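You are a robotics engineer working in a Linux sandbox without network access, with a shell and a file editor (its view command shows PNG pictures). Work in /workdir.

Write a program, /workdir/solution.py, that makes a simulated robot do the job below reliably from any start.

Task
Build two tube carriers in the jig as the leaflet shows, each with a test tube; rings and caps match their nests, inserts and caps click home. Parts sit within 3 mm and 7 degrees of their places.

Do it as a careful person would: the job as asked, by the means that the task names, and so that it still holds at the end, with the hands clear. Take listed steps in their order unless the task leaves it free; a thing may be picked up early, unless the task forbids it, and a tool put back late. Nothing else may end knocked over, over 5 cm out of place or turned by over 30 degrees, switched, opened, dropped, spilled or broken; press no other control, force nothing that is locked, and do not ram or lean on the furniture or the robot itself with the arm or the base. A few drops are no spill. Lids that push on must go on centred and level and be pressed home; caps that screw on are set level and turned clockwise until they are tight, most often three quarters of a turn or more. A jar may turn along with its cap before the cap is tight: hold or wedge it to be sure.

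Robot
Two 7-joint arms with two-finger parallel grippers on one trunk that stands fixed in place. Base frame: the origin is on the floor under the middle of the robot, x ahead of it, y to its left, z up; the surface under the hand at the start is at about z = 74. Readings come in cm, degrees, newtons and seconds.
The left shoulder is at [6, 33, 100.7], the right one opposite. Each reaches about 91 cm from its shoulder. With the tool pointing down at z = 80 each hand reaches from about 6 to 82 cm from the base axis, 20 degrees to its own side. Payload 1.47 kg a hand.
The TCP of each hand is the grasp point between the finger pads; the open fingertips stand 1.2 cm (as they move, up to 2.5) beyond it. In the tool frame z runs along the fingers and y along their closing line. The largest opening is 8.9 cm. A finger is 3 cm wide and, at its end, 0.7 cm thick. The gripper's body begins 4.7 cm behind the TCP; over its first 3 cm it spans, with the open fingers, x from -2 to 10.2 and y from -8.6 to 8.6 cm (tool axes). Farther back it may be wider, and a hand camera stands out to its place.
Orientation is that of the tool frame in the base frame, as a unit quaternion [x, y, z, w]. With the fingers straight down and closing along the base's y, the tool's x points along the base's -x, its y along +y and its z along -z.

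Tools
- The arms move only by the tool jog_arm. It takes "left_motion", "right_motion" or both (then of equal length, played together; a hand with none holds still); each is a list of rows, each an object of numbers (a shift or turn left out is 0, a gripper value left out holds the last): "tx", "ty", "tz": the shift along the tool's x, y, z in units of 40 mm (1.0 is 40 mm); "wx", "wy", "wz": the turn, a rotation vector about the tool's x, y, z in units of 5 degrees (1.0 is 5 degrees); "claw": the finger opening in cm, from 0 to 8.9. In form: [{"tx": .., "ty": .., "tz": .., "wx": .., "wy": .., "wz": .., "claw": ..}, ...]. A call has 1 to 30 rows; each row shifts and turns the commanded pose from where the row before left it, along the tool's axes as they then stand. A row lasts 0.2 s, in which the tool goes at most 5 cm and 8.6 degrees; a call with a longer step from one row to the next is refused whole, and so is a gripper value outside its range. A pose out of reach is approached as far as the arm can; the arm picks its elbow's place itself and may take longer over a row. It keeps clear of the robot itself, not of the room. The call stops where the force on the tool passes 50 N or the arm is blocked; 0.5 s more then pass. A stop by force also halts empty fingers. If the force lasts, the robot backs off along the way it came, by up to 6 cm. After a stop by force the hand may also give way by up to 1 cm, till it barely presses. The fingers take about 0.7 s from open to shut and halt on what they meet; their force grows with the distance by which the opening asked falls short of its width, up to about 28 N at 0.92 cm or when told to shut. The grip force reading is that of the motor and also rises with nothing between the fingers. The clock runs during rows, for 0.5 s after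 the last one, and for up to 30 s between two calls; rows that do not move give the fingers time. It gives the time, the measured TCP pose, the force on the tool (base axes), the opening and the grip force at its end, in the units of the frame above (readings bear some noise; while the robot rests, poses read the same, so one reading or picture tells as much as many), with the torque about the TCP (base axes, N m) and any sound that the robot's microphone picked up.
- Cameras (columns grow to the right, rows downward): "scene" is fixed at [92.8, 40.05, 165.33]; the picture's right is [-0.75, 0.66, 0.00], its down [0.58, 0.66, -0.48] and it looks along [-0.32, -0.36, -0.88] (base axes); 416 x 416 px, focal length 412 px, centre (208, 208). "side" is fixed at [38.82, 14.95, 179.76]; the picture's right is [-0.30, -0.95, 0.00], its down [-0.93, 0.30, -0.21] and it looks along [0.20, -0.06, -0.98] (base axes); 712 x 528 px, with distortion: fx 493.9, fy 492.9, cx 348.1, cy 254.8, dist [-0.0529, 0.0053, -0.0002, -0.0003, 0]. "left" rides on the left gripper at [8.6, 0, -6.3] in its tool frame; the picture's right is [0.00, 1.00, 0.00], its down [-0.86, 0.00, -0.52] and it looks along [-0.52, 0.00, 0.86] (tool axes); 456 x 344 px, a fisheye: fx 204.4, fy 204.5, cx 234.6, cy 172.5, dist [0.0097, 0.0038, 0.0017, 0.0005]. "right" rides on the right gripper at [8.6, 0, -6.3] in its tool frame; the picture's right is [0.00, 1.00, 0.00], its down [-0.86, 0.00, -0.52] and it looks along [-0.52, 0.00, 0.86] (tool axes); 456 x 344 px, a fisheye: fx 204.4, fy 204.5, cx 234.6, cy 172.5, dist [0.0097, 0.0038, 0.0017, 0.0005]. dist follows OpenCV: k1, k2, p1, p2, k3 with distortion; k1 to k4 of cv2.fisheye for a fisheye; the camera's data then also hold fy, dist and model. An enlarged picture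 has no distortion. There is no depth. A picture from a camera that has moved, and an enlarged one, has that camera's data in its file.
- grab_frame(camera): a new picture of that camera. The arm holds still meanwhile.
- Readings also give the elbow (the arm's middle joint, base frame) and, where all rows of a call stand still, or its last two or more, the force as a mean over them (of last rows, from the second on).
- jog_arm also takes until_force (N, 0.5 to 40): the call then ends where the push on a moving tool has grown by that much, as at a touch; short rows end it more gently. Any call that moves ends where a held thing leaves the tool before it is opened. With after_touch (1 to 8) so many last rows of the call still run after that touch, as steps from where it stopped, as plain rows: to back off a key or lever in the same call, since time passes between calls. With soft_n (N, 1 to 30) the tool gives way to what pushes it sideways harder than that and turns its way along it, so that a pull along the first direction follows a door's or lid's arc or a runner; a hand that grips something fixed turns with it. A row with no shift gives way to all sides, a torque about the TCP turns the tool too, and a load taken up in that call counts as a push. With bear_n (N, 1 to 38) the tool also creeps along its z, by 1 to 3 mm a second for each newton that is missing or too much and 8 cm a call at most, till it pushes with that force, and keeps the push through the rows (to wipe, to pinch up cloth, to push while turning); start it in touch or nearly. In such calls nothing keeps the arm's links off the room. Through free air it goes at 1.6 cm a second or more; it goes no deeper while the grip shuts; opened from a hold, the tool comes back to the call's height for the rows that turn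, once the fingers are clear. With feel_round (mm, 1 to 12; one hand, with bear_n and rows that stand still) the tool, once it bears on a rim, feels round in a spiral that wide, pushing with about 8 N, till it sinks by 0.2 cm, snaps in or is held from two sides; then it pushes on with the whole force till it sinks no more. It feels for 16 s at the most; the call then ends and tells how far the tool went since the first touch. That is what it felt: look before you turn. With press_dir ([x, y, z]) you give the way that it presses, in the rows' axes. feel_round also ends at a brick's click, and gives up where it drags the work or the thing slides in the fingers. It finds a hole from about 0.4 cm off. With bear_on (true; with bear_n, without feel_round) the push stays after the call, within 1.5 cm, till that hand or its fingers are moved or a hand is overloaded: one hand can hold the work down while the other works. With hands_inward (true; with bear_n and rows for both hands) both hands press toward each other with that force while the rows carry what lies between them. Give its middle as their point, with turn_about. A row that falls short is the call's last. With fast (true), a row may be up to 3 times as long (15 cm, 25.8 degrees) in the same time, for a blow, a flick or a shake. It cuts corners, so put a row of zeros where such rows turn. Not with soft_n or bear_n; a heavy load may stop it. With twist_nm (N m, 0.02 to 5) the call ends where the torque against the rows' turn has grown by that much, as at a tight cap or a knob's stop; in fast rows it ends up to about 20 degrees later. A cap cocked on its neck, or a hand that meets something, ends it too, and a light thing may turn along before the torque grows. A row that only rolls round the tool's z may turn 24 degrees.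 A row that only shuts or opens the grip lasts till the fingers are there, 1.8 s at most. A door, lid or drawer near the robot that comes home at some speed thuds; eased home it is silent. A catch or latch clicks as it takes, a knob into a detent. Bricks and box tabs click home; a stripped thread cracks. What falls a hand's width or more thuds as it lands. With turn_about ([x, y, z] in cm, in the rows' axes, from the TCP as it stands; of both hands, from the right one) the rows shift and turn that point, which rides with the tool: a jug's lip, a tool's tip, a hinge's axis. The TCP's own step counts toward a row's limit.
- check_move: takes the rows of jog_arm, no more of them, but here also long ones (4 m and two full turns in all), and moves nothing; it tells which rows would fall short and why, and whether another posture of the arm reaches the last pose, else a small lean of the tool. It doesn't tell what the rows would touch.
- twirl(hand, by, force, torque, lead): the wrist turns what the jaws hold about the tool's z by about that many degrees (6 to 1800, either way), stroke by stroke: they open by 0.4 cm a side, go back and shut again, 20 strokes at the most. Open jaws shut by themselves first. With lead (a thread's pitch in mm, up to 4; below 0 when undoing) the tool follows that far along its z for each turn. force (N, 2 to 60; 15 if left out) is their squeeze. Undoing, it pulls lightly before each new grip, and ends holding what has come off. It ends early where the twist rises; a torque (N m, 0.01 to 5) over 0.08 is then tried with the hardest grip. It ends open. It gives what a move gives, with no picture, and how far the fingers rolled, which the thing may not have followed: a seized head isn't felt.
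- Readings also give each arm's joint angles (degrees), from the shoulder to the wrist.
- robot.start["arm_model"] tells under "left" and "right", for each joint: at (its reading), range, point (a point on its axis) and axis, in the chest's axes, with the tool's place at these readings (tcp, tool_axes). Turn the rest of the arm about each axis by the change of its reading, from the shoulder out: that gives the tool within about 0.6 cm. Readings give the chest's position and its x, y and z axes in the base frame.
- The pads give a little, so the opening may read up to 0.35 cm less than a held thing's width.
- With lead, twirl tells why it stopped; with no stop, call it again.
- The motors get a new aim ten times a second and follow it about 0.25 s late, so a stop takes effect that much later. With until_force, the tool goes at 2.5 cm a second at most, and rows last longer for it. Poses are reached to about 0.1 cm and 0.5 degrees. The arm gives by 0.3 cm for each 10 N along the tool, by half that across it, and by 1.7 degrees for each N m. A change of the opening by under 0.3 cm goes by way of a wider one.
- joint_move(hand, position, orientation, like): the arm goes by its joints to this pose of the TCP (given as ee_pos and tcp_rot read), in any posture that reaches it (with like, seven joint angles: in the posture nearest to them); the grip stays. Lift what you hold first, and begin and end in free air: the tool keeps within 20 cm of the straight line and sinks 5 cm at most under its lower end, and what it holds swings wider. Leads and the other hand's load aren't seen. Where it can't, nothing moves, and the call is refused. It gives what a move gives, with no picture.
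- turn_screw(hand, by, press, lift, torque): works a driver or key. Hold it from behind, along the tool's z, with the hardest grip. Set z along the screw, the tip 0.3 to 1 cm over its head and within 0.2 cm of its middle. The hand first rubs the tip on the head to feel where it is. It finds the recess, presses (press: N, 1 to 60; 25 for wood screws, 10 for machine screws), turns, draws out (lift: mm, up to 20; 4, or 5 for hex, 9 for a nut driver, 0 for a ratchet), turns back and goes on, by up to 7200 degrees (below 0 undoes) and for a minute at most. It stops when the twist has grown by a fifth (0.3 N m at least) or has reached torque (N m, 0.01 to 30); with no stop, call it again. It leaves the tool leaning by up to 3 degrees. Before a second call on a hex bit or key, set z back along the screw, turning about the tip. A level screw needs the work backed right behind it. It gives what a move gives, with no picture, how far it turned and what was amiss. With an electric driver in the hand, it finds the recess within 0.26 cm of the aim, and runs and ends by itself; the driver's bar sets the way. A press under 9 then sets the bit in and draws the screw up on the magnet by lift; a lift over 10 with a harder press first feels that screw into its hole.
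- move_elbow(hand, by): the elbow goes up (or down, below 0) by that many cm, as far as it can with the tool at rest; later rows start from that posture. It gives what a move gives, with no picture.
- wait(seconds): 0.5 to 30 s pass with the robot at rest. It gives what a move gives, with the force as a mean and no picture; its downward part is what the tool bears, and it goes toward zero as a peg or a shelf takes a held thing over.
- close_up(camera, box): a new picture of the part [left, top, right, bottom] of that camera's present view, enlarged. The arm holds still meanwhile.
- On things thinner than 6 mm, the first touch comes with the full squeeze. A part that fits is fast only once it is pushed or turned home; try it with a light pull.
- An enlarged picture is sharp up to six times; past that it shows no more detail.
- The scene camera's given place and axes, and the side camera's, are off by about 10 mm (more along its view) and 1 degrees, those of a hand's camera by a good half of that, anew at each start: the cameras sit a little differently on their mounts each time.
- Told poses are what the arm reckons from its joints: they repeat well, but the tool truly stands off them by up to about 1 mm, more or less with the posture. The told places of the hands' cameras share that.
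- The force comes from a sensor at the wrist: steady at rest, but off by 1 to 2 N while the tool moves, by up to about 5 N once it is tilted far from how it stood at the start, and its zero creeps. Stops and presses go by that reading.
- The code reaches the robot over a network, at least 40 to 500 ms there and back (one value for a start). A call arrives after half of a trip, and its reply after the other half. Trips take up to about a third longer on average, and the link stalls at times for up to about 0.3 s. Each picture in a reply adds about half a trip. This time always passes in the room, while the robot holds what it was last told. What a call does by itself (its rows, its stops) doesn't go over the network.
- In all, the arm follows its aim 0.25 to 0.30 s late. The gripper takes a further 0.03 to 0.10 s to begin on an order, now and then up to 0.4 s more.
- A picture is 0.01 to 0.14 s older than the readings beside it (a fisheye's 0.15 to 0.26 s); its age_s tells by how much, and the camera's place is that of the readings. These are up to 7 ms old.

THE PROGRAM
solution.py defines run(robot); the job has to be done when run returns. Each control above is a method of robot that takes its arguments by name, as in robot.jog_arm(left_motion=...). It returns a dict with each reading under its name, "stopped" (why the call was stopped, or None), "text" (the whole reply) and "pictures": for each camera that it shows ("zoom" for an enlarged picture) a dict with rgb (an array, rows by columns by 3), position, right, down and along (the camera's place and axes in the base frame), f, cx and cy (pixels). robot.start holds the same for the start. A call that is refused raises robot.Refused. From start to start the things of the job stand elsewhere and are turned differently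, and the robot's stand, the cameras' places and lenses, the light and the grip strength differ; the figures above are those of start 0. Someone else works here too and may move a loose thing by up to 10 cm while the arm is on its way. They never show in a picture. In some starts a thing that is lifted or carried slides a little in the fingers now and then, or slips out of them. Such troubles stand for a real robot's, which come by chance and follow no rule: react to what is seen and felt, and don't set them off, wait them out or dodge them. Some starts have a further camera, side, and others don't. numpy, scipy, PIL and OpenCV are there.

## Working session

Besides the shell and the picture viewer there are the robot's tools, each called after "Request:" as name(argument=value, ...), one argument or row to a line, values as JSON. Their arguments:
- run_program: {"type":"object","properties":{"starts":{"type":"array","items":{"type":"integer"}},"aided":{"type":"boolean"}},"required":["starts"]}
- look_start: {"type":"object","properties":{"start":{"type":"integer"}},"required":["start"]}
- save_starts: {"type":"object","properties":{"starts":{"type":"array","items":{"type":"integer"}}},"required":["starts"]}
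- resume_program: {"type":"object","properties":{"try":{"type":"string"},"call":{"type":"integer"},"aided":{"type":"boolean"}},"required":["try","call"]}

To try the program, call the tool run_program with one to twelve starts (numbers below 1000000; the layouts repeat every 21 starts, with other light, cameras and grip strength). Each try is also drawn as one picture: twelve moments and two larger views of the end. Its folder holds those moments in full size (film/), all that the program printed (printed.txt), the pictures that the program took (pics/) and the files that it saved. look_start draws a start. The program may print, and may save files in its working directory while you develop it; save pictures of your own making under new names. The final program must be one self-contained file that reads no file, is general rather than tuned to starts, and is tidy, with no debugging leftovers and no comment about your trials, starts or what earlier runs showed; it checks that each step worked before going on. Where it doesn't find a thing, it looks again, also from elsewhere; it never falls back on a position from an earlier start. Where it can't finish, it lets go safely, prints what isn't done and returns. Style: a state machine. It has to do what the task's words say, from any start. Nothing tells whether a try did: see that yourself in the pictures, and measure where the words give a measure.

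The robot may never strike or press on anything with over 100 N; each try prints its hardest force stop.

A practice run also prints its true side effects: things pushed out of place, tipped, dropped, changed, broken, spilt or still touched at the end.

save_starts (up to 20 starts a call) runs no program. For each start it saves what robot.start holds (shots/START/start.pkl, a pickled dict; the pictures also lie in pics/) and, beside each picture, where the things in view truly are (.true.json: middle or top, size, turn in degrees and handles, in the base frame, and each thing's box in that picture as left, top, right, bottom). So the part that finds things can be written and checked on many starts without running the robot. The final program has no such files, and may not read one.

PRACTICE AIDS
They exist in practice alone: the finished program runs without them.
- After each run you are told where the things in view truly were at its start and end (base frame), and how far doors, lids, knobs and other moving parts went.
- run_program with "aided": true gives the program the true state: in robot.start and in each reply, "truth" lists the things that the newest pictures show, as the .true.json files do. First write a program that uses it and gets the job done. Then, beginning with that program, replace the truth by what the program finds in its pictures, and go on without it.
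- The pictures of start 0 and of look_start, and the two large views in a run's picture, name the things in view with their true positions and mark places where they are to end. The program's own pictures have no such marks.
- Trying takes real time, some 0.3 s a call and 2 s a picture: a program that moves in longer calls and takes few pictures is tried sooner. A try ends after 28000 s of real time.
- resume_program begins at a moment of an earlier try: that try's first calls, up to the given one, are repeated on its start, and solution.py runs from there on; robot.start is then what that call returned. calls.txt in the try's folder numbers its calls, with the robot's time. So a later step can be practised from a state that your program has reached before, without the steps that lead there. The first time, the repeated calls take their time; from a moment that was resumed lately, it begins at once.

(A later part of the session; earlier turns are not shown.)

```bash
cd /workdir; cat lg.py; grep -n "STRESS" runs/021_start5/log.txt; tail -n 32 runs/021_start5/log.txt | cut -c1-220
```

```text
import sys,re
# compact anomaly view of a run log
for d in sys.argv[1:]:
    print('==',d);L=open(d+'/log.txt').read().replace('np.float64','').split('\n');L=[re.sub(r"'truth': .*",'',l) for l in L];L=[l for l in L if not(l.startswith('     {} ') and not re.search('stopped|heard|txt',l)) and not l.startswith('   flip')];blk=[];odd=False
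    def flush():
        global blk,odd
        if odd:
            for l in blk: print(re.sub(r' cpu\d j3 \S+| ax \[-?0.0,-?0.0,1.0\]| nest True|stopped in row \d+ \(\w+ hand\): ','',l)[:W])
        blk=[];odd=False
    W=210;OK=('SURVEY>CALIBRATE','CALIBRATE>SEARCH','SEARCH>CHOOSE','CHOOSE>INSPECT','INSPECT>GRASP','GRASP>CARRY','CARRY>ALIGN','ALIGN>SEAT','SEAT>CHECK','CHECK>CHOOSE','CHOOSE>REVIEW','REVIEW>CHOOSE','CHOOSE>FINISH','FINISH>DONE');fr=po=0
    for l in L:
        if l.startswith('CHOOSE>'): flush()
        if l[:1].isupper() and not l.startswith(OK): odd=True
        if re.search('txt|pop|thud|limit|blocked|left the',l) and 'feel_round' not in l: odd=True
        fr+='feel_round' in l;po+='posture' in l
        if l.startswith(('GRASP>CARRY','CARRY>ALIGN','SEAT>CHECK','   search','     posture')) or (' err [' in l and not re.search('txt|heard|TOUCH|stopped',l)): continue
        blk.append(l)
    flush();print('feel',fr,'postures',po,'|',[l[:60] for l in L if l][-1])
175:  STRESS ('tube', 3) tumble
INSPECT>GRASP t614 cpu10 j3 -7 o037 q0.54 v1.0 d[0.14,0.24,0.01] a0.0 
   flip tube q0.33 [None, None] TRUE [50.3,-13.4,77.8] tilt 0 yaw -176.0
     {'until_force': 6} err [-0.01,-0.03,0.02] F [-0.4,0.3,-0.7] w 2.77  
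     {} err [-0.01,-0.03,0.04] F [-0.4,0.3,-0.7] w 1.26  
GRASP>CARRY t631 cpu0 j3 -6  
CARRY>ALIGN t635 cpu0 j3 -14  
ALIGN>SEAT t635 cpu2 j3 -14 o038 q0.70 v0.8 d[0.04,0.05,0.06] a0.8 | q0.67 v0.8 d[0.12,0.2,0.01] a0.0 
     {'until_force': 10} rel [0.08,0.24,3.62] F [-0.6,0.4,-0.8] w 1.26  
     {'until_force': 7} rel [0.07,0.2,0.0] F [-0.6,0.1,-0.1] w 1.26 TOUCH22 
     {} rel [0.18,0.23,0.01] F [-0.7,0.3,-0.7] w 2.26  
SEAT>CHECK t649 cpu0 j3 -13  
CHECK>CHOOSE t649 cpu0 j3 -13 o039 q0.71 v0.8 d[0.09,0.18,0.07] a0.5 
CHOOSE>INSPECT t649 cpu1 j3 -13 white tube blue right w1.3 cost 0.0 at [68.6,-18.4,74.4] ax [0.0,-0.0,1.0] tw -0 tilt 0 op 1.5 put tw 0 tilt 0 nest True 
INSPECT>GRASP t658 cpu0 j3 3 o040 q0.59 v1.0 d[0.1,-0.09,-0.0] a0.0 
   flip tube q0.38 [None, None] TRUE [68.4,-18.4,78.2] tilt 0 yaw 45.0
     {'until_force': 6} err [-0.05,-0.02,-0.03] F [0.2,0.6,-0.1] w 2.77  
     {} err [-0.03,-0.02,0.02] F [0.1,0.7,0.0] w 1.26  
GRASP>CARRY t664 cpu0 j3 3  
  STRESS ('tube', 3) tumble
     {} rel [-6.04,2.05,11.09] F [0.4,0.5,-0.2] w 1.92  {'heard': 'thud'}
     {} rel [-6.05,2.09,12.62] F [0.2,0.7,0.1] w 0.0  
     {} rel [-6.05,2.09,12.63] F [0.3,0.6,0.0] w 2.29  
CARRY>LOOK_ROUND t676 cpu0 j3 -4  
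LOOK_ROUND>SEARCH t683 cpu0 j3 35  
   search white 0 [(0.39, '[71.0,2.7,79.5]', '[-0.0,0.0,1.0]'), (0.39, '[70.9,-1.2,79.4]', '[0.0,0.0,1.0]'), (0.39, '[70.9,2.2,79.5]', '[-0.0,-0.0,1.0]')]
   search white 1 [(0.41, '[70.9,3.5,79.5]', '[0.0,-0.0,-1.0]'), (0.39, '[70.8,1.3,79.4]', '[0.0,0.0,-1.0]'), (0.39, '[70.8,0.3,79.5]', '[0.0,0.0,-1.0]')]
   search white 24 [(0.64, '[73.5,-7.6,74.6]', '[-0.9,-0.5,-0.0]'), (0.56, '[71.9,-8.4,74.6]', '[0.9,0.4,-0.0]'), (0.43, '[64.6,1.2,76.3]', '[-0.0,1.0,0.0]')]
  IDENT o041 tube at [73.5,-7.6,74.6] -> q0.74 [73.6,-7.6,74.7] [-0.89,-0.45,-0.02] TRUE [73.5,-7.6,74.6] tilt 90 yaw 118.0
  SECOND o042 q0.67 [73.5,-7.6,74.6] [-0.89,-0.45,-0.0] TRUE [73.5,-7.6,74.6] tilt 90 yaw 118.0
SEARCH>CHOOSE t732 cpu54 j3 -10 missing {} holders 2 
CHOOSE>FINISH t732 cpu2 j3 -10  no hand can take the white tube
FINISH>DONE t739 cpu0 j3 -22  no hand can take the white tube
```

```bash
cd /workdir; grep -n "STRESS" runs/021_start7/log.txt; grep -v "^     " runs/021_start7/log.txt | tail -n 150 | grep -v "flip\|CARRY>\|GRASP>CARRY" | cut -c1-190 | head -70
```

```text
12:  STRESS ('foot', 14) carry
38:  STRESS ('foot', 13) carry
85:  STRESS ('ballast ring', 11) seat
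111:  STRESS ('body', 9) seat
157:  STRESS ('marker ring', 8) carry
184:  STRESS ('marker ring', 7) seat
225:  STRESS ('insert', 5) tumble
275:  STRESS ('tube', 4) carry
INSPECT>GRASP t825 cpu0 j3 -32 o053 q0.88 v1.0 d[-0.07,0.01,0.04] a0.3 
SET_DOWN>CHOOSE t840 cpu0 j3 -38  
CHOOSE>INSPECT t840 cpu1 j3 -38 red insert blue right w2.7 cost 11.0 at [44.8,-17.5,74.9] ax [-0.4,0.9,0.2] tw 87 tilt 24 op 1.5 put tw 0 tilt -57 nest False 
INSPECT>GRASP t853 cpu1 j3 64 o054 q0.86 v1.0 d[0.19,0.18,0.09] a2.1 
SET_DOWN>CHOOSE t868 cpu0 j3 44  
CHOOSE>INSPECT t868 cpu0 j3 44 red insert blue right w2.6 cost 0.0 at [44.0,-16.0,74.0] ax [0.0,0.0,1.0] tw 0 tilt 0 op 1.5 put tw 0 tilt -0 nest True 
INSPECT>GRASP t872 cpu0 j3 -9 o055 q0.79 v1.0 d[0.11,0.02,0.05] a0.0 
ALIGN>SEAT t880 cpu1 j3 -14 o056 q0.87 v0.9 d[0.05,0.1,0.04] a0.4 | q0.53 v0.8 d[0.12,-0.18,0.01] a0.1 
SEAT>CHECK t890 cpu0 j3 -13  
CHECK>CHOOSE t890 cpu0 j3 -13 o057 q0.85 v0.8 d[-0.02,-0.06,0.13] a0.2 
CHOOSE>INSPECT t890 cpu3 j3 -13 white tube yellow right w1.3 cost 0.0 at [38.7,-33.4,74.0] ax [0.0,0.0,1.0] tw 0 tilt 0 op 1.5 put tw 0 tilt -0 nest True 
INSPECT>GRASP t896 cpu0 j3 -20 o058 q0.72 v1.0 d[-0.02,-0.02,0.02] a0.0 
  STRESS ('tube', 4) carry
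LOOK_ROUND>SEARCH t914 cpu0 j3 -71  
   search white 0 [(0.4, '[48.9,-25.3,78.1]', '[-0.0,0.0,1.0]'), (0.37, '[56.7,-30.8,78.2]', '[0.0,0.0,1.0]'), (0.31, '[49.2,-30.1,78.1]', '[-0.0,0.0,1.0]')]
   search white 1 [(0.44, '[47.9,-23.3,77.8]', '[-0.0,-0.0,-1.0]'), (0.4, '[49.0,-25.4,78.2]', '[0.0,-0.0,-1.0]'), (0.34, '[47.0,-24.0,77.8]', '[-0.0,0.0,-1.0]')]
   search white 24 [(0.76, '[46.6,-24.4,74.6]', '[0.8,0.6,-0.0]'), (0.59, '[48.1,-23.3,74.6]', '[-0.8,-0.6,0.0]'), (0.42, '[54.4,-12.6,76.3]', '[-0.0,-1.0,-0.0]')]
  IDENT o059 tube at [46.6,-24.4,74.6] -> q0.84 [46.6,-24.4,74.7] [0.82,0.57,0.02] TRUE [46.5,-24.4,74.6] tilt 90 yaw 124.0
  SECOND o060 q0.89 [46.6,-24.5,74.8] [0.83,0.56,0.04] TRUE [46.5,-24.4,74.6] tilt 90 yaw 124.0
SEARCH>CHOOSE t960 cpu51 j3 -36 missing {} holders 2 
CHOOSE>INSPECT t960 cpu2 j3 -36 white tube yellow right w1.3 cost 0.0 at [57.6,-31.7,74.4] ax [-0.0,-0.0,1.0] tw -0 tilt 0 op 1.5 put tw 0 tilt 0 nest True 
INSPECT>GRASP t965 cpu0 j3 -36 o061 q0.72 v1.0 d[0.13,-0.02,0.0] a0.0 
ALIGN>SEAT t973 cpu0 j3 -25 o062 q0.69 v0.8 d[0.05,0.08,0.05] a0.3 | q0.78 v0.8 d[0.01,-0.02,0.01] a0.0 
SEAT>CHECK t984 cpu0 j3 -24  
CHECK>CHOOSE t984 cpu0 j3 -24 o063 q0.80 v0.8 d[-0.05,-0.08,-0.01] a0.5 
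CHOOSE>INSPECT t984 cpu1 j3 -24 white tube blue left w7.5 cost 21.9 at [43.5,-26.6,74.6] ax [0.8,0.6,0.0] tw -1 tilt 0 op 1.4 put tw 0 tilt 0 nest False 
INSPECT>GRASP t993 cpu1 j3 17 o064 q0.71 v1.0 d[-0.04,0.2,0.22] a3.4 
SET_DOWN>CHOOSE t1006 cpu0 j3 18  
CHOOSE>INSPECT t1006 cpu0 j3 18 white tube blue left w7.5 cost 22.0 at [39.0,-20.3,74.6] ax [0.8,0.6,0.0] tw 1 tilt 0 op 1.4 put tw 0 tilt 0 nest False 
INSPECT>GRASP t1007 cpu0 j3 18 o065 q0.72 v1.0 d[-0.01,-0.05,0.15] a2.8 
SET_DOWN>CHOOSE t1020 cpu0 j3 18  
CHOOSE>INSPECT t1020 cpu0 j3 18 white tube blue left w7.5 cost 22.0 at [39.0,-20.2,74.6] ax [0.8,0.6,0.0] tw 1 tilt 0 op 1.4 put tw 0 tilt 0 nest False 
INSPECT>GRASP t1021 cpu0 j3 18 o066 q0.63 v1.0 d[0.07,0.06,0.1] a1.6 
SET_DOWN>CHOOSE t1033 cpu0 j3 18  
CHOOSE>INSPECT t1033 cpu0 j3 18 white tube blue left w7.5 cost 22.0 at [38.9,-20.1,74.6] ax [0.8,0.6,0.0] tw -0 tilt 0 op 1.4 put tw 0 tilt 0 nest False 
INSPECT>GRASP t1035 cpu0 j3 18 o067 q0.65 v1.0 d[0.03,-0.01,0.06] a1.0 
SET_DOWN>CHOOSE t1047 cpu0 j3 18  
CHOOSE>INSPECT t1047 cpu0 j3 18 white tube blue left w7.5 cost 22.0 at [38.9,-20.1,74.6] ax [0.8,0.6,0.0] tw -1 tilt 0 op 1.4 put tw 0 tilt 0 nest False 
INSPECT>GRASP t1048 cpu0 j3 18 o068 q0.65 v1.0 d[0.06,-0.0,0.06] a1.1 
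SET_DOWN>CHOOSE t1060 cpu0 j3 18  
CHOOSE>INSPECT t1060 cpu0 j3 18 white tube blue left w7.5 cost 22.0 at [38.9,-20.1,74.6] ax [0.8,0.6,0.0] tw -1 tilt 0 op 1.4 put tw 0 tilt 0 nest False 
INSPECT>GRASP t1062 cpu0 j3 18 o069 q0.75 v1.0 d[-0.17,0.07,0.18] a3.1 
SET_DOWN>CHOOSE t1074 cpu0 j3 18  
CHOOSE>INSPECT t1074 cpu0 j3 18 white tube blue left w7.5 cost 22.0 at [38.9,-20.3,74.6] ax [0.8,0.6,0.0] tw 1 tilt 0 op 1.4 put tw 0 tilt 0 nest False 
INSPECT>GRASP t1076 cpu0 j3 18 o070 q0.65 v1.0 d[0.07,-0.03,0.06] a1.3 
SET_DOWN>CHOOSE t1088 cpu0 j3 18  
CHOOSE>INSPECT t1088 cpu0 j3 18 white tube blue left w7.5 cost 22.0 at [38.9,-20.1,74.6] ax [0.8,0.6,0.0] tw -1 tilt 0 op 1.4 put tw 0 tilt 0 nest False 
INSPECT>GRASP t1089 cpu0 j3 18 o071 q0.68 v1.0 d[0.1,-0.06,0.05] a1.0 
SET_DOWN>CHOOSE t1102 cpu0 j3 18  
CHOOSE>INSPECT t1102 cpu0 j3 18 white tube blue left w7.5 cost 22.0 at [38.9,-20.2,74.6] ax [0.8,0.6,0.0] tw -0 tilt 0 op 1.4 put tw 0 tilt 0 nest False 
INSPECT>GRASP t1103 cpu0 j3 17 o072 q0.65 v1.0 d[0.03,-0.01,0.06] a0.9 
SET_DOWN>CHOOSE t1115 cpu0 j3 17  
CHOOSE>INSPECT t1115 cpu0 j3 17 white tube blue left w7.5 cost 22.0 at [38.9,-20.2,74.6] ax [0.8,0.6,0.0] tw -0 tilt 0 op 1.4 put tw 0 tilt 0 nest False 
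INSPECT>GRASP t1116 cpu0 j3 18 o073 q0.70 v1.0 d[-0.1,-0.01,0.17] a2.9 
SET_DOWN>CHOOSE t1129 cpu0 j3 18  
CHOOSE>INSPECT t1129 cpu0 j3 18 white tube blue left w7.5 cost 22.0 at [38.9,-20.2,74.6] ax [0.8,0.6,0.0] tw 1 tilt 0 op 1.4 put tw 0 tilt 0 nest False 
INSPECT>GRASP t1130 cpu0 j3 17 o074 q0.68 v1.0 d[-0.06,-0.04,0.13] a2.1 
SET_DOWN>CHOOSE t1142 cpu0 j3 17  
CHOOSE>INSPECT t1142 cpu0 j3 17 white tube blue left w7.5 cost 22.0 at [38.9,-20.2,74.6] ax [0.8,0.6,0.0] tw 1 tilt 0 op 1.4 put tw 0 tilt 0 nest False 
INSPECT>GRASP t1144 cpu0 j3 17 o075 q0.67 v1.0 d[0.03,0.06,0.04] a1.1 
SET_DOWN>CHOOSE t1156 cpu0 j3 17  
CHOOSE>INSPECT t1156 cpu0 j3 17 white tube blue left w7.5 cost 22.0 at [38.9,-20.2,74.6] ax [0.8,0.6,0.0] tw -0 tilt 0 op 1.4 put tw 0 tilt 0 nest False 
INSPECT>GRASP t1158 cpu0 j3 17 o076 q0.67 v1.0 d[0.02,-0.02,0.09] a1.5 
SET_DOWN>CHOOSE t1170 cpu0 j3 17  
CHOOSE>INSPECT t1170 cpu0 j3 17 white tube blue left w7.5 cost 22.0 at [39.0,-20.3,74.6] ax [0.8,0.6,0.0] tw 1 tilt 0 op 1.4 put tw 0 tilt 0 nest False 
INSPECT>GRASP t1171 cpu0 j3 17 o077 q0.68 v1.0 d[0.04,0.04,0.09] a1.5 
SET_DOWN>CHOOSE t1184 cpu0 j3 17  
CHOOSE>INSPECT t1184 cpu0 j3 17 white tube blue left w7.5 cost 22.0 at [39.0,-20.2,74.6] ax [0.8,0.6,0.0] tw -0 tilt 0 op 1.4 put tw 0 tilt 0 nest False 
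INSPECT>GRASP t1185 cpu0 j3 17 o078 q0.70 v1.0 d[-0.04,-0.07,0.12] a2.1 
SET_DOWN>CHOOSE t1198 cpu0 j3 17  
```

```bash
cd /workdir; cat plantest.py; echo ------; cat pt2.py; echo -----; cat pt3.py
```

```text
from sdata import *
import sys
class Rb:
    def __init__(s,st): s.start=st
def setup(n):
    st=pickle.load(open(f'shots/{n}/start.pkl','rb'));link=Link(Rb(st));H=[Hand(link,'left'),Hand(link,'right')]
    for h in H: h.route.__func__
    return H
def bench_of(r):
    fn=r+'/bench.pkl'
    if not os.path.exists(fn):
        V,b=cams(r);pickle.dump(([(n.colour,n.solid.base) for n in b.nests],[h.base for h in b.holders],[(t.origin,t.axes,t.low,t.high) for t in b.trays+[b.leaflet]],b.limits),open(fn,'wb'))
    N,Ho,Bl,lim=pickle.load(open(fn,'rb'));b=Bench();b.nests=[Nest(c,Solid(NEST,p)) for c,p in N];b.holders=[Solid(HOLDER,p) for p in Ho]
    b.trays=[Block(*x) for x in Bl[:-1]];b.leaflet=Block(*Bl[-1]);b.limits=lim
    for n,p,t in parts(r):
        s=Solid(KINDS[n].shape,p)
        if t>10: s=toppled_poses(KINDS[n])[-1][0];s=s.moved(np.array([*p[:2],74])-s.middle*[1,1,0])
        b.loose.append(Part(KINDS[n],'x',s))
    return b
def chain(H,b,part,nest):
    out=[]
    for _ in range(5):
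        t=time.time();p=plan_trip(H,b,part,nest)
        if not p: return out+['NONE %.0fs'%(time.time()-t)],False
        out.append(f'{p.hand.side[0]} c{p.cost:.0f} tw{p.hand.twist(p.grasp):.0f} t{p.grasp.tilt}>{p.put.tilt:.0f} w{p.pinch.width:.1f}+{p.opening-p.pinch.width:.1f} {time.time()-t:.0f}s')
        if p.to_nest: return out,True
        s=out_of_tool(into_tool(part.solid,p.grasp.point,p.grasp.axes),p.put.point,p.put.axes)
        lean=angle_between(s.axis,UP)
        if part.kind.symmetric and lean>90: lean=180-lean
        if lean<part.kind.tipping+3: s=centred(s.shape,s.middle,UP).resting_on(74)
        part.solid=s
    return out+['LOOP'],False
RS=[r for r in sorted(glob.glob('runs/015_*')+glob.glob('runs/016_*'))]
if __name__=='__main__':
    H=setup(0)
    for r in RS[int(sys.argv[1])::2]:
        b=bench_of(r);t0=time.time()
        for k in KINDS.values():
            for nest in b.nests:
                part=[p for p in b.loose if p.kind is k][0];at=np.round(part.solid.middle,1);o,ok=chain(H,b,part,nest)
                if not ok or len(o)>1 or float(o[0].split()[1][1:])>5.5: print(r[-7:],k.name,at,o,flush=True)
                b.loose.remove(part);part.solid=nest.seat(k);nest.parts[k.name]=part
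        print(r[-7:],'time',round(time.time()-t0))
------
from plantest import *
H=setup(0);b=bench_of('runs/016_start14');b.loose=[]
def chain(H,b,part,nest):
    out=[]
    for _ in range(6):
        t=time.time();p=plan_trip(H,b,part,nest)
        if not p: return out+['NONE %.0fs'%(time.time()-t)],False
        out.append(f'{p.hand.side[0]} c{p.cost:.0f} tw{p.hand.twist(p.grasp):.0f} t{p.grasp.tilt}>{p.put.tilt:.0f} w{p.pinch.width:.1f}+{p.opening-p.pinch.width:.1f} {time.time()-t:.0f}s')
        if p.to_nest: return out,True
        part.solid=come_to_rest(part.kind,out_of_tool(into_tool(part.solid,p.grasp.point,p.grasp.axes),p.put.point,p.put.axes),74)
    return out+['LOOP'],False
if __name__=='__main__':
  for k in KINDS.values():
    for g in toppled_poses(k):
        part=Part(k,'x',g[0].moved(np.array([44,6,74.])));b.loose=[part]
        print(k.name,np.round(g[0].axis,2),chain(H,b,part,b.nests[0]),flush=True)
    b.nests[0].parts[k.name]=Part(k,'x',b.nests[0].seat(k))
-----
from pt2 import *
from scipy.spatial import cKDTree
rng=np.random.default_rng(int(sys.argv[1]));t0=time.time();n=0;lens=Counter()
while time.time()-t0<float(sys.argv[2]):
    r=RS[rng.integers(len(RS))];b=bench_of(r);K=list(KINDS.values());i=rng.integers(7);k=K[i]
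    for kk in K[:i]:
        for nest in b.nests:
            p=[p for p in b.loose if p.kind is kk][0];b.loose.remove(p);p.solid=nest.seat(kk);nest.parts[kk.name]=p
    part=[p for p in b.loose if p.kind is k][0];G=[[Solid(k.shape,np.zeros(3))]]+toppled_poses(k)
    if k.name=='tube': G=G[2:]
    g=G[rng.integers(len(G))];s=g[0].turned(Rotation.from_rotvec(rng.uniform(0,7)*UP),g[0].middle)
    c=b.jig.origin;pos=np.array([*(c[:2]+rng.normal(0,[7,7] if rng.random()<.6 else [13,22])),0]);pos[2]=b.floor(pos)
    if not(32<pos[0]<80 and abs(pos[1])<50): continue
    s=s.moved(pos);O=b.obstacles(part);O=O[O[:,2]>pos[2]+.05]
    if cKDTree(O[:,:2]).query(s.skin()[:,:2])[0].min()<.1 or any(overlap(k.shape,s.middle,o) for o in b.solids(part)): continue
    part.solid=s;o,ok=chain(H,b,part,b.nests[rng.integers(2)]);n+=1;lens[len(o) if ok else 0]+=1
    if not ok: print(r[-7:],k.name,np.round(s.middle,1),np.round(s.axis,2),'jig',np.round((s.middle-c)@b.jig.axes,1),o[:3],flush=True)
print(n,lens)
```

```bash
cd /workdir; for r in 9 11; do echo == $r; grep -v "^     " runs/021_start$r/log.txt | grep -v "flip\|CARRY>ALIGN\|GRASP>CARRY\|   search\|SEAT>CHECK\|INSPECT>GRASP\|ALIGN>SEAT\|CHECK>CHOOSE" | sed 's/ j3 [-0-9]*//; s/ax \[-*0.0,-*0.0,1.0\] //' | cut -c1-150 > o$r.txt; wc -l o$r.txt; done; cat o9.txt
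```

```text
== 9
94 o9.txt
== 11
132 o11.txt
SURVEY>CALIBRATE t15 cpu10  
CALIBRATE>SEARCH t81 cpu32 [-0.16,0.19,0.83][0.15,0.18,-0.04] [0.07,0.12,0.61][0.02,-1.01,-0.06][57.73,-8.94,75.7] [57.7,-16.94,75.7] 
SEARCH>CHOOSE t81 cpu71 missing {} holders 2 
CHOOSE>INSPECT t81 cpu7 white foot yellow left w1.2 cost 0.9 at [57.0,34.7,74.0] tw 0 tilt 0 op 1.5 put tw -0 tilt -0 nest True 
CHECK>LOOK_ROUND t158 cpu0 o003 q0.77 v0.9 d[0.34,0.3,-0.01] a0.3 
LOOK_ROUND>SEARCH t169 cpu0  
  IDENT o004 foot at [57.7,-8.9,76.7] -> q0.75 [57.3,-8.9,76.6] [0.0,0.0,1.0] TRUE [57.3,-8.9,76.5] tilt 0 yaw -71.0
  SECOND o005 q0.81 [57.3,-8.8,76.6] [0.0,0.0,1.0] TRUE [57.3,-8.9,76.5] tilt 0 yaw -71.0
SEARCH>CHOOSE t223 cpu139 missing {} holders 2 
CHOOSE>REVIEW t223 cpu0  
REVIEW>CHOOSE t230 cpu1 o006 q0.79 v0.7 d[0.17,-0.35,0.02] a0.9 | q0.74 v1.0 d[0.07,-0.19,-0.01] a0.4 
CHOOSE>INSPECT t230 cpu6 white foot yellow left w1.2 cost 2.2 at [57.3,-8.8,75.7] tw 0 tilt 0 op 1.5 put tw 0 tilt -0 nest True 
CHECK>LOOK_ROUND t262 cpu0 o009 q0.80 v0.9 d[0.39,0.37,0.04] a0.3 
LOOK_ROUND>SEARCH t273 cpu0  
  IDENT o010 foot at [57.7,-8.9,76.7] -> q0.79 [57.2,-8.9,76.6] [0.0,0.0,1.0] TRUE [57.3,-9.0,76.5] tilt 0 yaw -71.0
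  SECOND o011 q0.82 [57.2,-8.9,76.6] [0.0,0.0,1.0] TRUE [57.3,-9.0,76.5] tilt 0 yaw -71.0
SEARCH>CHOOSE t328 cpu135 missing {} holders 2 
CHOOSE>REVIEW t328 cpu0  
REVIEW>CHOOSE t335 cpu1 o012 q0.78 v0.7 d[0.17,-0.34,-0.02] a1.2 | q0.76 v1.0 d[0.05,-0.16,-0.04] a0.4 
CHOOSE>INSPECT t335 cpu6 white foot yellow left w1.2 cost 2.2 at [57.2,-8.9,75.7] tw 0 tilt 0 op 1.5 put tw 0 tilt -0 nest True 
CHECK>LOOK_ROUND t367 cpu0 o015 q0.81 v1.0 d[0.3,0.36,0.19] a0.5 
LOOK_ROUND>SEARCH t378 cpu0  
  IDENT o016 foot at [57.7,-8.9,76.7] -> q0.80 [57.2,-8.9,76.6] [0.0,0.0,1.0] TRUE [57.3,-9.0,76.5] tilt 0 yaw -71.0
  SECOND o017 q0.81 [57.2,-8.9,76.6] [0.0,0.0,1.0] TRUE [57.3,-9.0,76.5] tilt 0 yaw -71.0
SEARCH>CHOOSE t429 cpu137 missing {} holders 2 
CHOOSE>REVIEW t429 cpu0  
REVIEW>CHOOSE t436 cpu1 o018 q0.80 v0.7 d[0.2,-0.35,0.03] a0.9 | q0.75 v1.0 d[0.1,-0.18,-0.0] a0.3 
CHOOSE>INSPECT t436 cpu3 white foot yellow left w1.2 cost 2.2 at [57.2,-8.9,75.7] tw 0 tilt 0 op 1.5 put tw 0 tilt -0 nest True 
CHECK>LOOK_ROUND t466 cpu0 o021 q0.80 v0.9 d[0.34,0.42,0.07] a0.3 
LOOK_ROUND>SEARCH t477 cpu0  
  IDENT o022 foot at [57.7,-8.9,76.7] -> q0.77 [57.2,-9.0,76.6] [0.0,0.0,1.0] TRUE [57.3,-9.0,76.5] tilt 0 yaw -72.0
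  SECOND o023 q0.81 [57.2,-8.9,76.6] [0.0,0.0,1.0] TRUE [57.3,-9.0,76.5] tilt 0 yaw -72.0
SEARCH>CHOOSE t530 cpu119 missing {} holders 2 
CHOOSE>REVIEW t530 cpu0  
REVIEW>CHOOSE t537 cpu1 o024 q0.79 v0.7 d[0.17,-0.32,0.03] a1.0 | q0.75 v1.0 d[0.08,-0.16,-0.0] a0.2 
CHOOSE>INSPECT t537 cpu6 white foot yellow left w1.2 cost 2.2 at [57.2,-8.9,75.7] tw 0 tilt 0 op 1.5 put tw 0 tilt -0 nest True 
CHECK>LOOK_ROUND t569 cpu0 o027 q0.77 v0.9 d[0.32,0.37,0.0] a0.2 
LOOK_ROUND>SEARCH t580 cpu0  
  IDENT o028 foot at [57.7,-8.9,76.7] -> q0.75 [57.3,-9.0,76.6] [0.0,0.0,1.0] TRUE [57.3,-9.0,76.5] tilt 0 yaw -73.0
  SECOND o029 q0.79 [57.3,-8.9,76.6] [0.0,0.0,1.0] TRUE [57.3,-9.0,76.5] tilt 0 yaw -73.0
SEARCH>CHOOSE t632 cpu122 missing {} holders 2 
CHOOSE>REVIEW t632 cpu0  
REVIEW>CHOOSE t639 cpu1 o030 q0.77 v0.7 d[0.14,-0.32,0.02] a0.7 | q0.75 v1.0 d[0.04,-0.16,-0.01] a0.4 
CHOOSE>INSPECT t639 cpu4 white foot yellow left w1.2 cost 2.2 at [57.3,-8.9,75.7] tw 0 tilt 0 op 1.5 put tw 0 tilt -0 nest True 
CHECK>LOOK_ROUND t668 cpu0 o033 q0.81 v0.9 d[0.32,0.32,0.04] a0.3 
LOOK_ROUND>SEARCH t679 cpu0  
  IDENT o034 foot at [57.7,-8.9,76.7] -> q0.82 [57.2,-8.9,76.6] [0.0,0.0,1.0] TRUE [57.3,-9.0,76.5] tilt 0 yaw -73.0
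  SECOND o035 q0.79 [57.3,-8.8,76.6] [0.0,0.0,1.0] TRUE [57.3,-9.0,76.5] tilt 0 yaw -73.0
SEARCH>CHOOSE t730 cpu113 missing {} holders 2 
CHOOSE>REVIEW t730 cpu0  
REVIEW>CHOOSE t737 cpu1 o036 q0.78 v0.7 d[0.15,-0.33,0.02] a1.0 | q0.73 v1.0 d[0.06,-0.18,-0.01] a0.5 
CHOOSE>INSPECT t737 cpu5 white foot yellow left w1.2 cost 2.2 at [57.3,-8.8,75.7] tw 0 tilt 0 op 1.5 put tw -0 tilt -0 nest True 
CHOOSE>INSPECT t768 cpu1 white foot blue right w1.2 cost 1.1 at [44.8,2.6,74.0] tw -40 tilt 0 op 1.5 put tw -0 tilt -0 nest True 
CHOOSE>INSPECT t797 cpu4 steel ballast ring yellow left w2.5 cost 0.9 at [39.0,-11.8,74.0] tw -20 tilt 0 op 1.5 put tw 0 tilt -0 nest True 
CHECK>LOOK_ROUND t826 cpu0 o045 q0.81 v0.9 d[0.25,0.37,0.03] a0.2 
LOOK_ROUND>SEARCH t838 cpu0  
  IDENT o046 ballast ring at [57.7,-8.9,76.7] -> q0.65 [57.4,-9.0,77.1] [0.0,0.0,1.0] TRUE [57.4,-9.0,77.0] tilt 0 yaw 12.0
  SECOND o047 q0.72 [57.4,-9.0,77.0] [0.0,0.0,1.0] TRUE [57.4,-9.0,77.0] tilt 0 yaw 12.0
SEARCH>CHOOSE t877 cpu34 missing {} holders 2 
CHOOSE>REVIEW t877 cpu0  
REVIEW>CHOOSE t884 cpu1 o048 q0.75 v0.7 d[0.17,-0.35,0.01] a0.9 | q0.75 v0.6 d[0.07,-0.19,-0.01] a0.4 | q0.73 v0.9 d[0.14,-0.39,-0.03] a3.2 | q0.71 v1
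CHOOSE>INSPECT t884 cpu16 steel ballast ring yellow left w2.5 cost 5.9 at [57.4,-9.0,76.6] tw 0 tilt 0 op 1.5 put tw 0 tilt -0 nest True 
CHOOSE>INSPECT t923 cpu1 steel ballast ring blue right w2.5 cost 1.0 at [65.3,-15.1,74.0] tw -20 tilt 0 op 1.5 put tw -0 tilt 0 nest True 
  IDENT o052 ballast ring at [65.3,-15.1,74.4] -> q0.17 [63.8,-16.4,75.7] [-0.73,0.04,0.68] TRUE [64.6,-20.4,74.4] tilt 0 yaw -54.0
INSPECT>LOOK_ROUND t933 cpu9 o053 q0.13 v1.0 d[1.43,0.48,0.01] a0.0 
LOOK_ROUND>SEARCH t947 cpu0  
SEARCH>CHOOSE t947 cpu4 missing {} holders 2 
CHOOSE>INSPECT t947 cpu1 steel ballast ring blue right w2.5 cost 1.3 at [64.6,-20.3,74.0] tw -20 tilt 0 op 1.5 put tw 0 tilt -0 nest True 
CHOOSE>INSPECT t972 cpu3 white body yellow left w3.2 cost 0.0 at [64.0,31.4,74.0] tw 0 tilt 0 op 1.5 put tw -0 tilt -0 nest True 
  STRESS ('body', 10) seat
CHOOSE>INSPECT t1000 cpu1 white body blue right w3.2 cost 0.0 at [39.3,-5.8,74.0] tw -0 tilt 0 op 1.5 put tw 0 tilt 0 nest True 
  STRESS ('body', 9) carry
CARRY>LOOK_ROUND t1022 cpu0  
LOOK_ROUND>SEARCH t1027 cpu0  
  IDENT o061 body at [47.1,-9.0,75.6] -> q0.92 [47.0,-9.1,75.6] [0.94,0.35,0.0] TRUE [47.1,-9.1,75.6] tilt 90 yaw -69.0
  SECOND o062 q0.86 [47.1,-9.0,75.6] [0.94,0.35,0.01] TRUE [47.1,-9.1,75.6] tilt 90 yaw -69.0
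SEARCH>CHOOSE t1088 cpu80 missing {} holders 2 
CHOOSE>INSPECT t1088 cpu0 white body blue right w3.3 cost 4.0 at [45.4,-9.6,75.6] ax [0.9,0.4,0.0] tw -9 tilt 32 op 1.5 put tw 52 tilt -58 nest True 
CHOOSE>INSPECT t1119 cpu1 yellow marker ring yellow right w3.8 cost 0.7 at [40.1,-31.6,74.0] tw -0 tilt 0 op 1.5 put tw 0 tilt -0 nest True 
CHOOSE>INSPECT t1153 cpu1 blue marker ring blue right w3.8 cost 1.8 at [61.7,-49.7,74.0] tw -50 tilt 0 op 1.5 put tw 0 tilt -0 nest True 
  STRESS ('marker ring', 7) carry
CARRY>LOOK_ROUND t1172 cpu0  
LOOK_ROUND>SEARCH t1178 cpu0  
SEARCH>CHOOSE t1178 cpu1 missing {} holders 2 
CHOOSE>INSPECT t1178 cpu1 blue marker ring blue right w3.8 cost 2.1 at [61.4,-49.5,74.0] tw -60 tilt -8 op 1.5 put tw 10 tilt -8 nest True 
CHOOSE>INSPECT t1206 cpu2 red insert yellow right w2.6 cost 0.0 at [38.0,-23.0,74.0] tw 0 tilt 0 op 1.5 put tw -0 tilt -0 nest True 
CHOOSE>INSPECT t1231 cpu0 red insert blue right w2.6 cost 0.1 at [46.7,-28.8,74.0] tw 30 tilt 0 op 1.5 put tw -0 tilt -0 nest True 
  STRESS ('insert', 5) carry
CARRY>LOOK_ROUND t1247 cpu0  
LOOK_ROUND>SEARCH t1252 cpu0  
SEARCH>CHOOSE t1252 cpu1 missing {} holders 2 
CHOOSE>INSPECT t1252 cpu0 red insert blue right w2.6 cost 0.1 at [51.2,-23.5,74.0] tw -0 tilt 0 op 1.5 put tw 0 tilt 0 nest True 
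ALIGN>FINISH t1265 cpu1 o078 q0.86 v0.9 d[-0.11,-0.03,0.05] a0.2 | q0.54 v0.8 d[0.14,-0.1,0.02] a0.1 DEV time cap
FINISH>DONE t1277 cpu0  DEV time cap
```

```bash
cd /workdir; sed -n 4,22p runs/021_start9/log.txt | cut -c1-260; echo; cat o11.txt | awk 'NR<=12 || NR>40' | cut -c1-140 | head -75
```

```text
CHOOSE>INSPECT t81 cpu7 j3 44 white foot yellow left w1.2 cost 0.9 at [57.0,34.7,74.0] ax [0.0,0.0,1.0] tw 0 tilt 0 op 1.5 put tw -0 tilt -0 nest True 
INSPECT>GRASP t118 cpu1 j3 7 o001 q0.56 v1.0 d[0.05,-0.11,0.02] a0.0 
   flip foot q0.61 [None, 0.207] TRUE [57.1,34.9,74.9] tilt 0 yaw -31.0
     {'until_force': 6} err [0.01,0.0,-0.05] F [0.0,0.0,0.1] w 2.66  
     {} err [0.01,0.01,-0.02] F [-0.2,0.2,0.8] w 1.15  
GRASP>CARRY t123 cpu0 j3 8  
CARRY>ALIGN t128 cpu0 j3 21  
ALIGN>SEAT t128 cpu3 j3 21 o002 q0.66 v0.7 d[-0.11,0.03,0.16] a0.1 | q0.76 v1.0 d[0.02,0.13,0.03] a0.1 
     {'until_force': 10} rel [0.01,0.12,0.84] F [0.1,-0.1,0.1] w 1.15  
     {'until_force': 7} rel [0.0,0.08,0.28] F [0.1,0.1,-0.2] w 1.15 TOUCH7 
     {'bear_n': 10, 'feel_round': 3} rel [0.33,0.3,0.06] F [5.3,5.2,9.2] w 1.18  {'the left tool went since the first touch': [-0.31, 0.07, 0.02], 'txt': ['the left tool went since the first touch: [-0.31, 0.07, 0.02]']}
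     {'until_force': 7} rel [0.34,0.3,0.05] F [-0.2,0.4,0.6] w 1.18 TOUCH5 
     {} rel [0.23,0.28,0.07] F [-0.2,-0.3,0.7] w 2.18  
SEAT>CHECK t158 cpu0 j3 20  
CHECK>LOOK_ROUND t158 cpu0 j3 20 o003 q0.77 v0.9 d[0.34,0.3,-0.01] a0.3 
LOOK_ROUND>SEARCH t169 cpu0 j3 62  
   search white 24 [(0.35, '[59.3,-12.9,76.7]', '[0.2,-0.4,-0.9]'), (0.32, '[50.0,0.4,75.4]', '[-0.5,0.2,-0.9]'), (0.3, '[65.2,0.3,75.4]', '[0.5,0.0,-0.9]')]
  IDENT o004 foot at [57.7,-8.9,76.7] -> q0.75 [57.3,-8.9,76.6] [0.0,0.0,1.0] TRUE [57.3,-8.9,76.5] tilt 0 yaw -71.0
  SECOND o005 q0.81 [57.3,-8.8,76.6] [0.0,0.0,1.0] TRUE [57.3,-8.9,76.5] tilt 0 yaw -71.0

SURVEY>CALIBRATE t15 cpu13  
CALIBRATE>SEARCH t86 cpu32 [0.36,0.41,0.4][0.18,-0.25,0.01] [-0.03,-0.19,0.48][-0.27,-0.2,-0.02][67.75,6.0,75.7] [67.75,-2.0,75.7] 
SEARCH>CHOOSE t86 cpu76 missing {} holders 2 
CHOOSE>INSPECT t86 cpu5 white foot yellow left w1.2 cost 0.9 at [72.7,45.2,74.0] tw -0 tilt 0 op 1.5 put tw 0 tilt 0 nest True 
  IDENT o001 foot at [72.7,45.2,74.8] -> q0.24 [75.8,48.9,74.8] [0.0,0.0,1.0] TRUE [77.7,50.8,74.9] tilt 0 yaw -82.0
INSPECT>LOOK_ROUND t124 cpu8 o002 q0.00 v0.0 d[0.0,0.0,0.0] a0.0 
LOOK_ROUND>SEARCH t138 cpu0  
SEARCH>CHOOSE t138 cpu1 missing {} holders 2 
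CHOOSE>INSPECT t138 cpu4 white foot yellow left w1.2 cost 0.9 at [69.8,18.9,74.4] tw 10 tilt 0 op 1.5 put tw 0 tilt 0 nest True 
CHOOSE>INSPECT t176 cpu1 white foot blue left w1.2 cost 1.7 at [78.2,51.5,74.0] tw -0 tilt -8 op 1.5 put tw 10 tilt -8 nest True 
ALIGN>CARRY t193 cpu2 o007 q0.26 v0.5 d[0.02,0.04,0.07] a0.6 
CARRY>SET_DOWN t199 cpu0  
  IDENT o047 tube at [90.3,-30.2,77.7] -> q0.82 [89.9,-30.2,78.0] [0.14,0.01,0.99] TRUE [90.1,-30.2,77.8] tilt 0 yaw 151.0
INSPECT>CHOOSE t651 cpu11 o048 q0.31 v1.0 d[0.11,0.03,0.01] a0.0 
CHOOSE>INSPECT t651 cpu1 white tube yellow right w1.3 cost 5.1 at [89.3,-30.3,74.3] ax [0.1,0.0,1.0] tw 0 tilt -42 op 1.5 put tw -0 tilt -50
ALIGN>CARRY t676 cpu0 o050 q0.74 v1.0 d[0.21,0.05,-0.09] a2.0 | q0.74 v0.9 d[0.04,-0.11,0.01] a0.1 
ALIGN>CARRY t678 cpu2 o051 q0.44 v0.8 d[0.37,0.05,0.22] a1.1 
CARRY>SET_DOWN t684 cpu0  
SET_DOWN>CHOOSE t689 cpu0  
CHOOSE>INSPECT t689 cpu1 white tube yellow left w1.3 cost 0.0 at [54.0,6.1,74.0] tw 0 tilt 0 op 1.5 put tw 0 tilt -0 nest True 
  IDENT o052 tube at [54.0,6.1,77.8] -> q0.61 [51.5,4.8,75.3] [-0.69,-0.69,0.22] TRUE [51.4,5.1,74.6] tilt 90 yaw -51.0
INSPECT>CHOOSE t697 cpu8 o053 q0.12 v1.0 d[-0.94,-0.34,-0.0] a0.0 
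CHOOSE>INSPECT t697 cpu0 white tube yellow left w1.3 cost 2.4 at [54.1,7.4,74.5] ax [-0.7,-0.7,0.2] tw -99 tilt 16 op 1.5 put tw 0 tilt -61 
  IDENT o054 tube at [51.5,4.8,75.3] -> q0.86 [51.3,5.0,74.7] [-0.78,-0.63,0.02] TRUE [51.4,5.1,74.6] tilt 90 yaw -51.0
INSPECT>CHOOSE t717 cpu10 o055 q0.42 v1.0 d[-0.79,0.34,-0.07] a1.0 
CHOOSE>INSPECT t717 cpu0 white tube yellow left w1.3 cost 4.1 at [54.2,7.4,74.6] ax [-0.8,-0.6,0.0] tw -106 tilt 32 op 1.5 put tw 0 tilt -57
ALIGN>CARRY t740 cpu2 o057 q0.64 v1.0 d[-2.01,0.02,-0.07] a18.1 | q0.58 v0.7 d[0.14,-0.01,0.01] a0.1 
  STRESS ('tube', 3) seat
CHECK>LOOK_ROUND t753 cpu0 o059 q0.00 v0.0 d[0.0,0.0,0.0] a0.0 
LOOK_ROUND>SEARCH t769 cpu0  
  IDENT o060 tube at [76.9,1.5,74.6] -> q0.64 [77.0,1.4,74.9] [-0.99,0.07,-0.09] TRUE [76.9,1.4,74.6] tilt 90 yaw -94.0
  SECOND o061 q0.83 [77.0,1.4,74.7] [-1.0,0.06,-0.02] TRUE [76.9,1.4,74.6] tilt 90 yaw -94.0
SEARCH>CHOOSE t823 cpu58 missing {} holders 2 
CHOOSE>REVIEW t823 cpu0  
REVIEW>CHOOSE t830 cpu1 o062 q0.77 v0.6 d[0.12,-0.08,0.0] a0.1 | q0.72 v0.5 d[0.05,-0.08,0.03] a0.5 | q0.84 v0.8 d[0.14,-0.1,-0.0] a0.4 | q0
CHOOSE>INSPECT t830 cpu1 white tube yellow left w1.3 cost 25.9 at [80.7,1.2,74.8] ax [-1.0,0.1,-0.0] tw 21 tilt -8 op 1.5 put tw 0 tilt -8 n
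CARRY>SET_DOWN t844 cpu0  
SET_DOWN>CHOOSE t849 cpu0  
CHOOSE>INSPECT t849 cpu0 white tube yellow right w1.3 cost 4.2 at [57.2,-0.1,74.6] ax [-0.8,0.5,0.0] tw 108 tilt 32 op 1.5 put tw -21 tilt -
ALIGN>CARRY t878 cpu3 o065 q0.72 v1.0 d[-1.83,0.07,0.41] a16.9 | q0.55 v0.5 d[0.08,-0.08,0.0] a0.1 
CHECK>LOOK_ROUND t905 cpu0 o067 q0.00 v0.0 d[0.0,0.0,0.0] a0.0 
LOOK_ROUND>SEARCH t912 cpu0  
  IDENT o068 tube at [67.8,6.0,76.7] -> q0.42 [68.3,9.3,77.4] [0.96,0.01,-0.29] TRUE [65.6,5.0,79.3] tilt 17 yaw 135.0
  SECOND o069 q0.00 [68.0,9.7,76.8] [0.96,0.01,-0.29] TRUE [65.6,5.0,79.3] tilt 17 yaw 135.0
  SECOND o070 q0.05 [68.2,9.7,76.7] [0.96,0.0,-0.29] TRUE [65.6,5.0,79.3] tilt 17 yaw 135.0
  IDENT o071 tube at [67.8,6.0,79.8] -> q0.45 [71.0,7.1,77.3] [0.05,0.95,0.32] TRUE [65.6,5.0,79.3] tilt 17 yaw 135.0
  SECOND o072 q0.01 [70.6,6.8,77.4] [0.05,0.93,0.35] TRUE [65.6,5.0,79.3] tilt 17 yaw 135.0
  SECOND o073 q0.02 [71.5,6.5,78.6] [0.08,0.94,0.33] TRUE [65.6,5.0,79.3] tilt 17 yaw 135.0
  IDENT o074 tube at [67.7,-2.0,76.7] -> q0.39 [71.1,-5.2,76.6] [-1.0,-0.01,0.08] TRUE [67.8,-1.9,81.5] tilt 0 yaw -103.0
  SECOND o075 q0.15 [71.1,-5.4,76.5] [-1.0,-0.02,0.04] TRUE [67.8,-1.9,81.5] tilt 0 yaw -103.0
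  SECOND o076 q0.03 [71.6,-5.1,77.1] [-0.99,-0.0,0.13] TRUE [67.8,-1.9,81.5] tilt 0 yaw -103.0
  IDENT o077 tube at [67.7,-2.0,79.8] -> q0.35 [71.4,-5.1,79.9] [0.0,0.0,1.0] TRUE [67.8,-1.9,81.5] tilt 0 yaw -103.0
  SECOND o078 q0.35 [71.0,-5.2,79.4] [0.0,0.0,1.0] TRUE [67.8,-1.9,81.5] tilt 0 yaw -103.0
  SECOND o079 q0.38 [71.2,-5.0,80.8] [0.0,0.0,1.0] TRUE [67.8,-1.9,81.5] tilt 0 yaw -103.0
SEARCH>SURVEY t1069 cpu121 missing {('tube', 'white'): 1} holders 2 
SURVEY>SEARCH t1088 cpu0  
  IDENT o080 tube at [59.1,-17.6,75.0] -> q0.23 [60.7,-17.2,77.6] [-0.34,0.56,-0.76] TRUE [67.8,-1.9,81.5] tilt 0 yaw -103.0
  IDENT o081 tube at [64.1,2.7,76.3] -> q0.92 [65.5,4.6,79.6] [0.4,0.23,0.89] TRUE [65.6,5.0,79.3] tilt 17 yaw 135.0
  SECOND o082 q0.49 [65.9,4.3,80.6] [0.38,0.21,0.9] TRUE [65.6,5.0,79.3] tilt 17 yaw 135.0
SEARCH>CHOOSE t1155 cpu125 missing {} holders 2 
CHOOSE>REVIEW t1155 cpu0  
REVIEW>CHOOSE t1162 cpu1 o083 q0.78 v0.5 d[-0.01,-0.15,0.0] a0.4 | q0.84 v0.6 d[-0.02,-0.08,-0.0] a0.2 | q0.68 v0.9 d[-0.25,0.0,0.12] a2.4 |
CHOOSE>INSPECT t1162 cpu1 white tube yellow left w1.3 cost 2.4 at [64.4,3.5,77.3] ax [0.4,0.2,0.9] tw 50 tilt 8 op 1.5 put tw -0 tilt -18 ne
  IDENT o084 tube at [65.9,4.3,80.6] -> q0.33 [65.8,4.9,80.9] [-0.66,-0.34,-0.67] TRUE [65.6,5.0,79.3] tilt 17 yaw 135.0
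INSPECT>LOOK_ROUND t1171 cpu14 o085 q0.11 v0.7 d[-0.58,-0.52,0.03] a2.0 
LOOK_ROUND>SEARCH t1192 cpu0  
  IDENT o086 tube at [65.9,4.3,76.7] -> q0.62 [65.6,5.1,79.3] [0.29,0.05,0.96] TRUE [65.6,5.0,79.3] tilt 17 yaw 135.0
  SECOND o087 q0.17 [65.7,5.0,79.3] [0.29,0.04,0.96] TRUE [65.6,5.0,79.3] tilt 17 yaw 135.0
  SECOND o088 q0.64 [65.7,5.0,79.3] [0.29,0.05,0.96] TRUE [65.6,5.0,79.3] tilt 17 yaw 135.0
SEARCH>CHOOSE t1258 cpu53 missing {} holders 2 
CHOOSE>INSPECT t1258 cpu1 white tube yellow left w1.3 cost 2.6 at [64.6,4.9,75.7] ax [0.3,0.1,1.0] tw 30 tilt 0 op 1.5 put tw -0 tilt -17 ne
  IDENT o089 tube at [65.7,5.0,79.3] -> q0.38 [64.7,5.1,79.9] [0.72,0.02,0.7] TRUE [65.6,5.0,79.3] tilt 17 yaw 135.0
INSPECT>LOOK_ROUND t1266 cpu17 o090 q0.15 v0.7 d[0.05,0.02,0.02] a0.3 
LOOK_ROUND>SEARCH t1289 cpu0  
  IDENT o091 tube at [65.9,3.8,79.5] -> q0.43 [65.7,5.0,79.3] [0.29,0.04,0.96] TRUE [65.6,5.0,79.3] tilt 17 yaw 135.0
```

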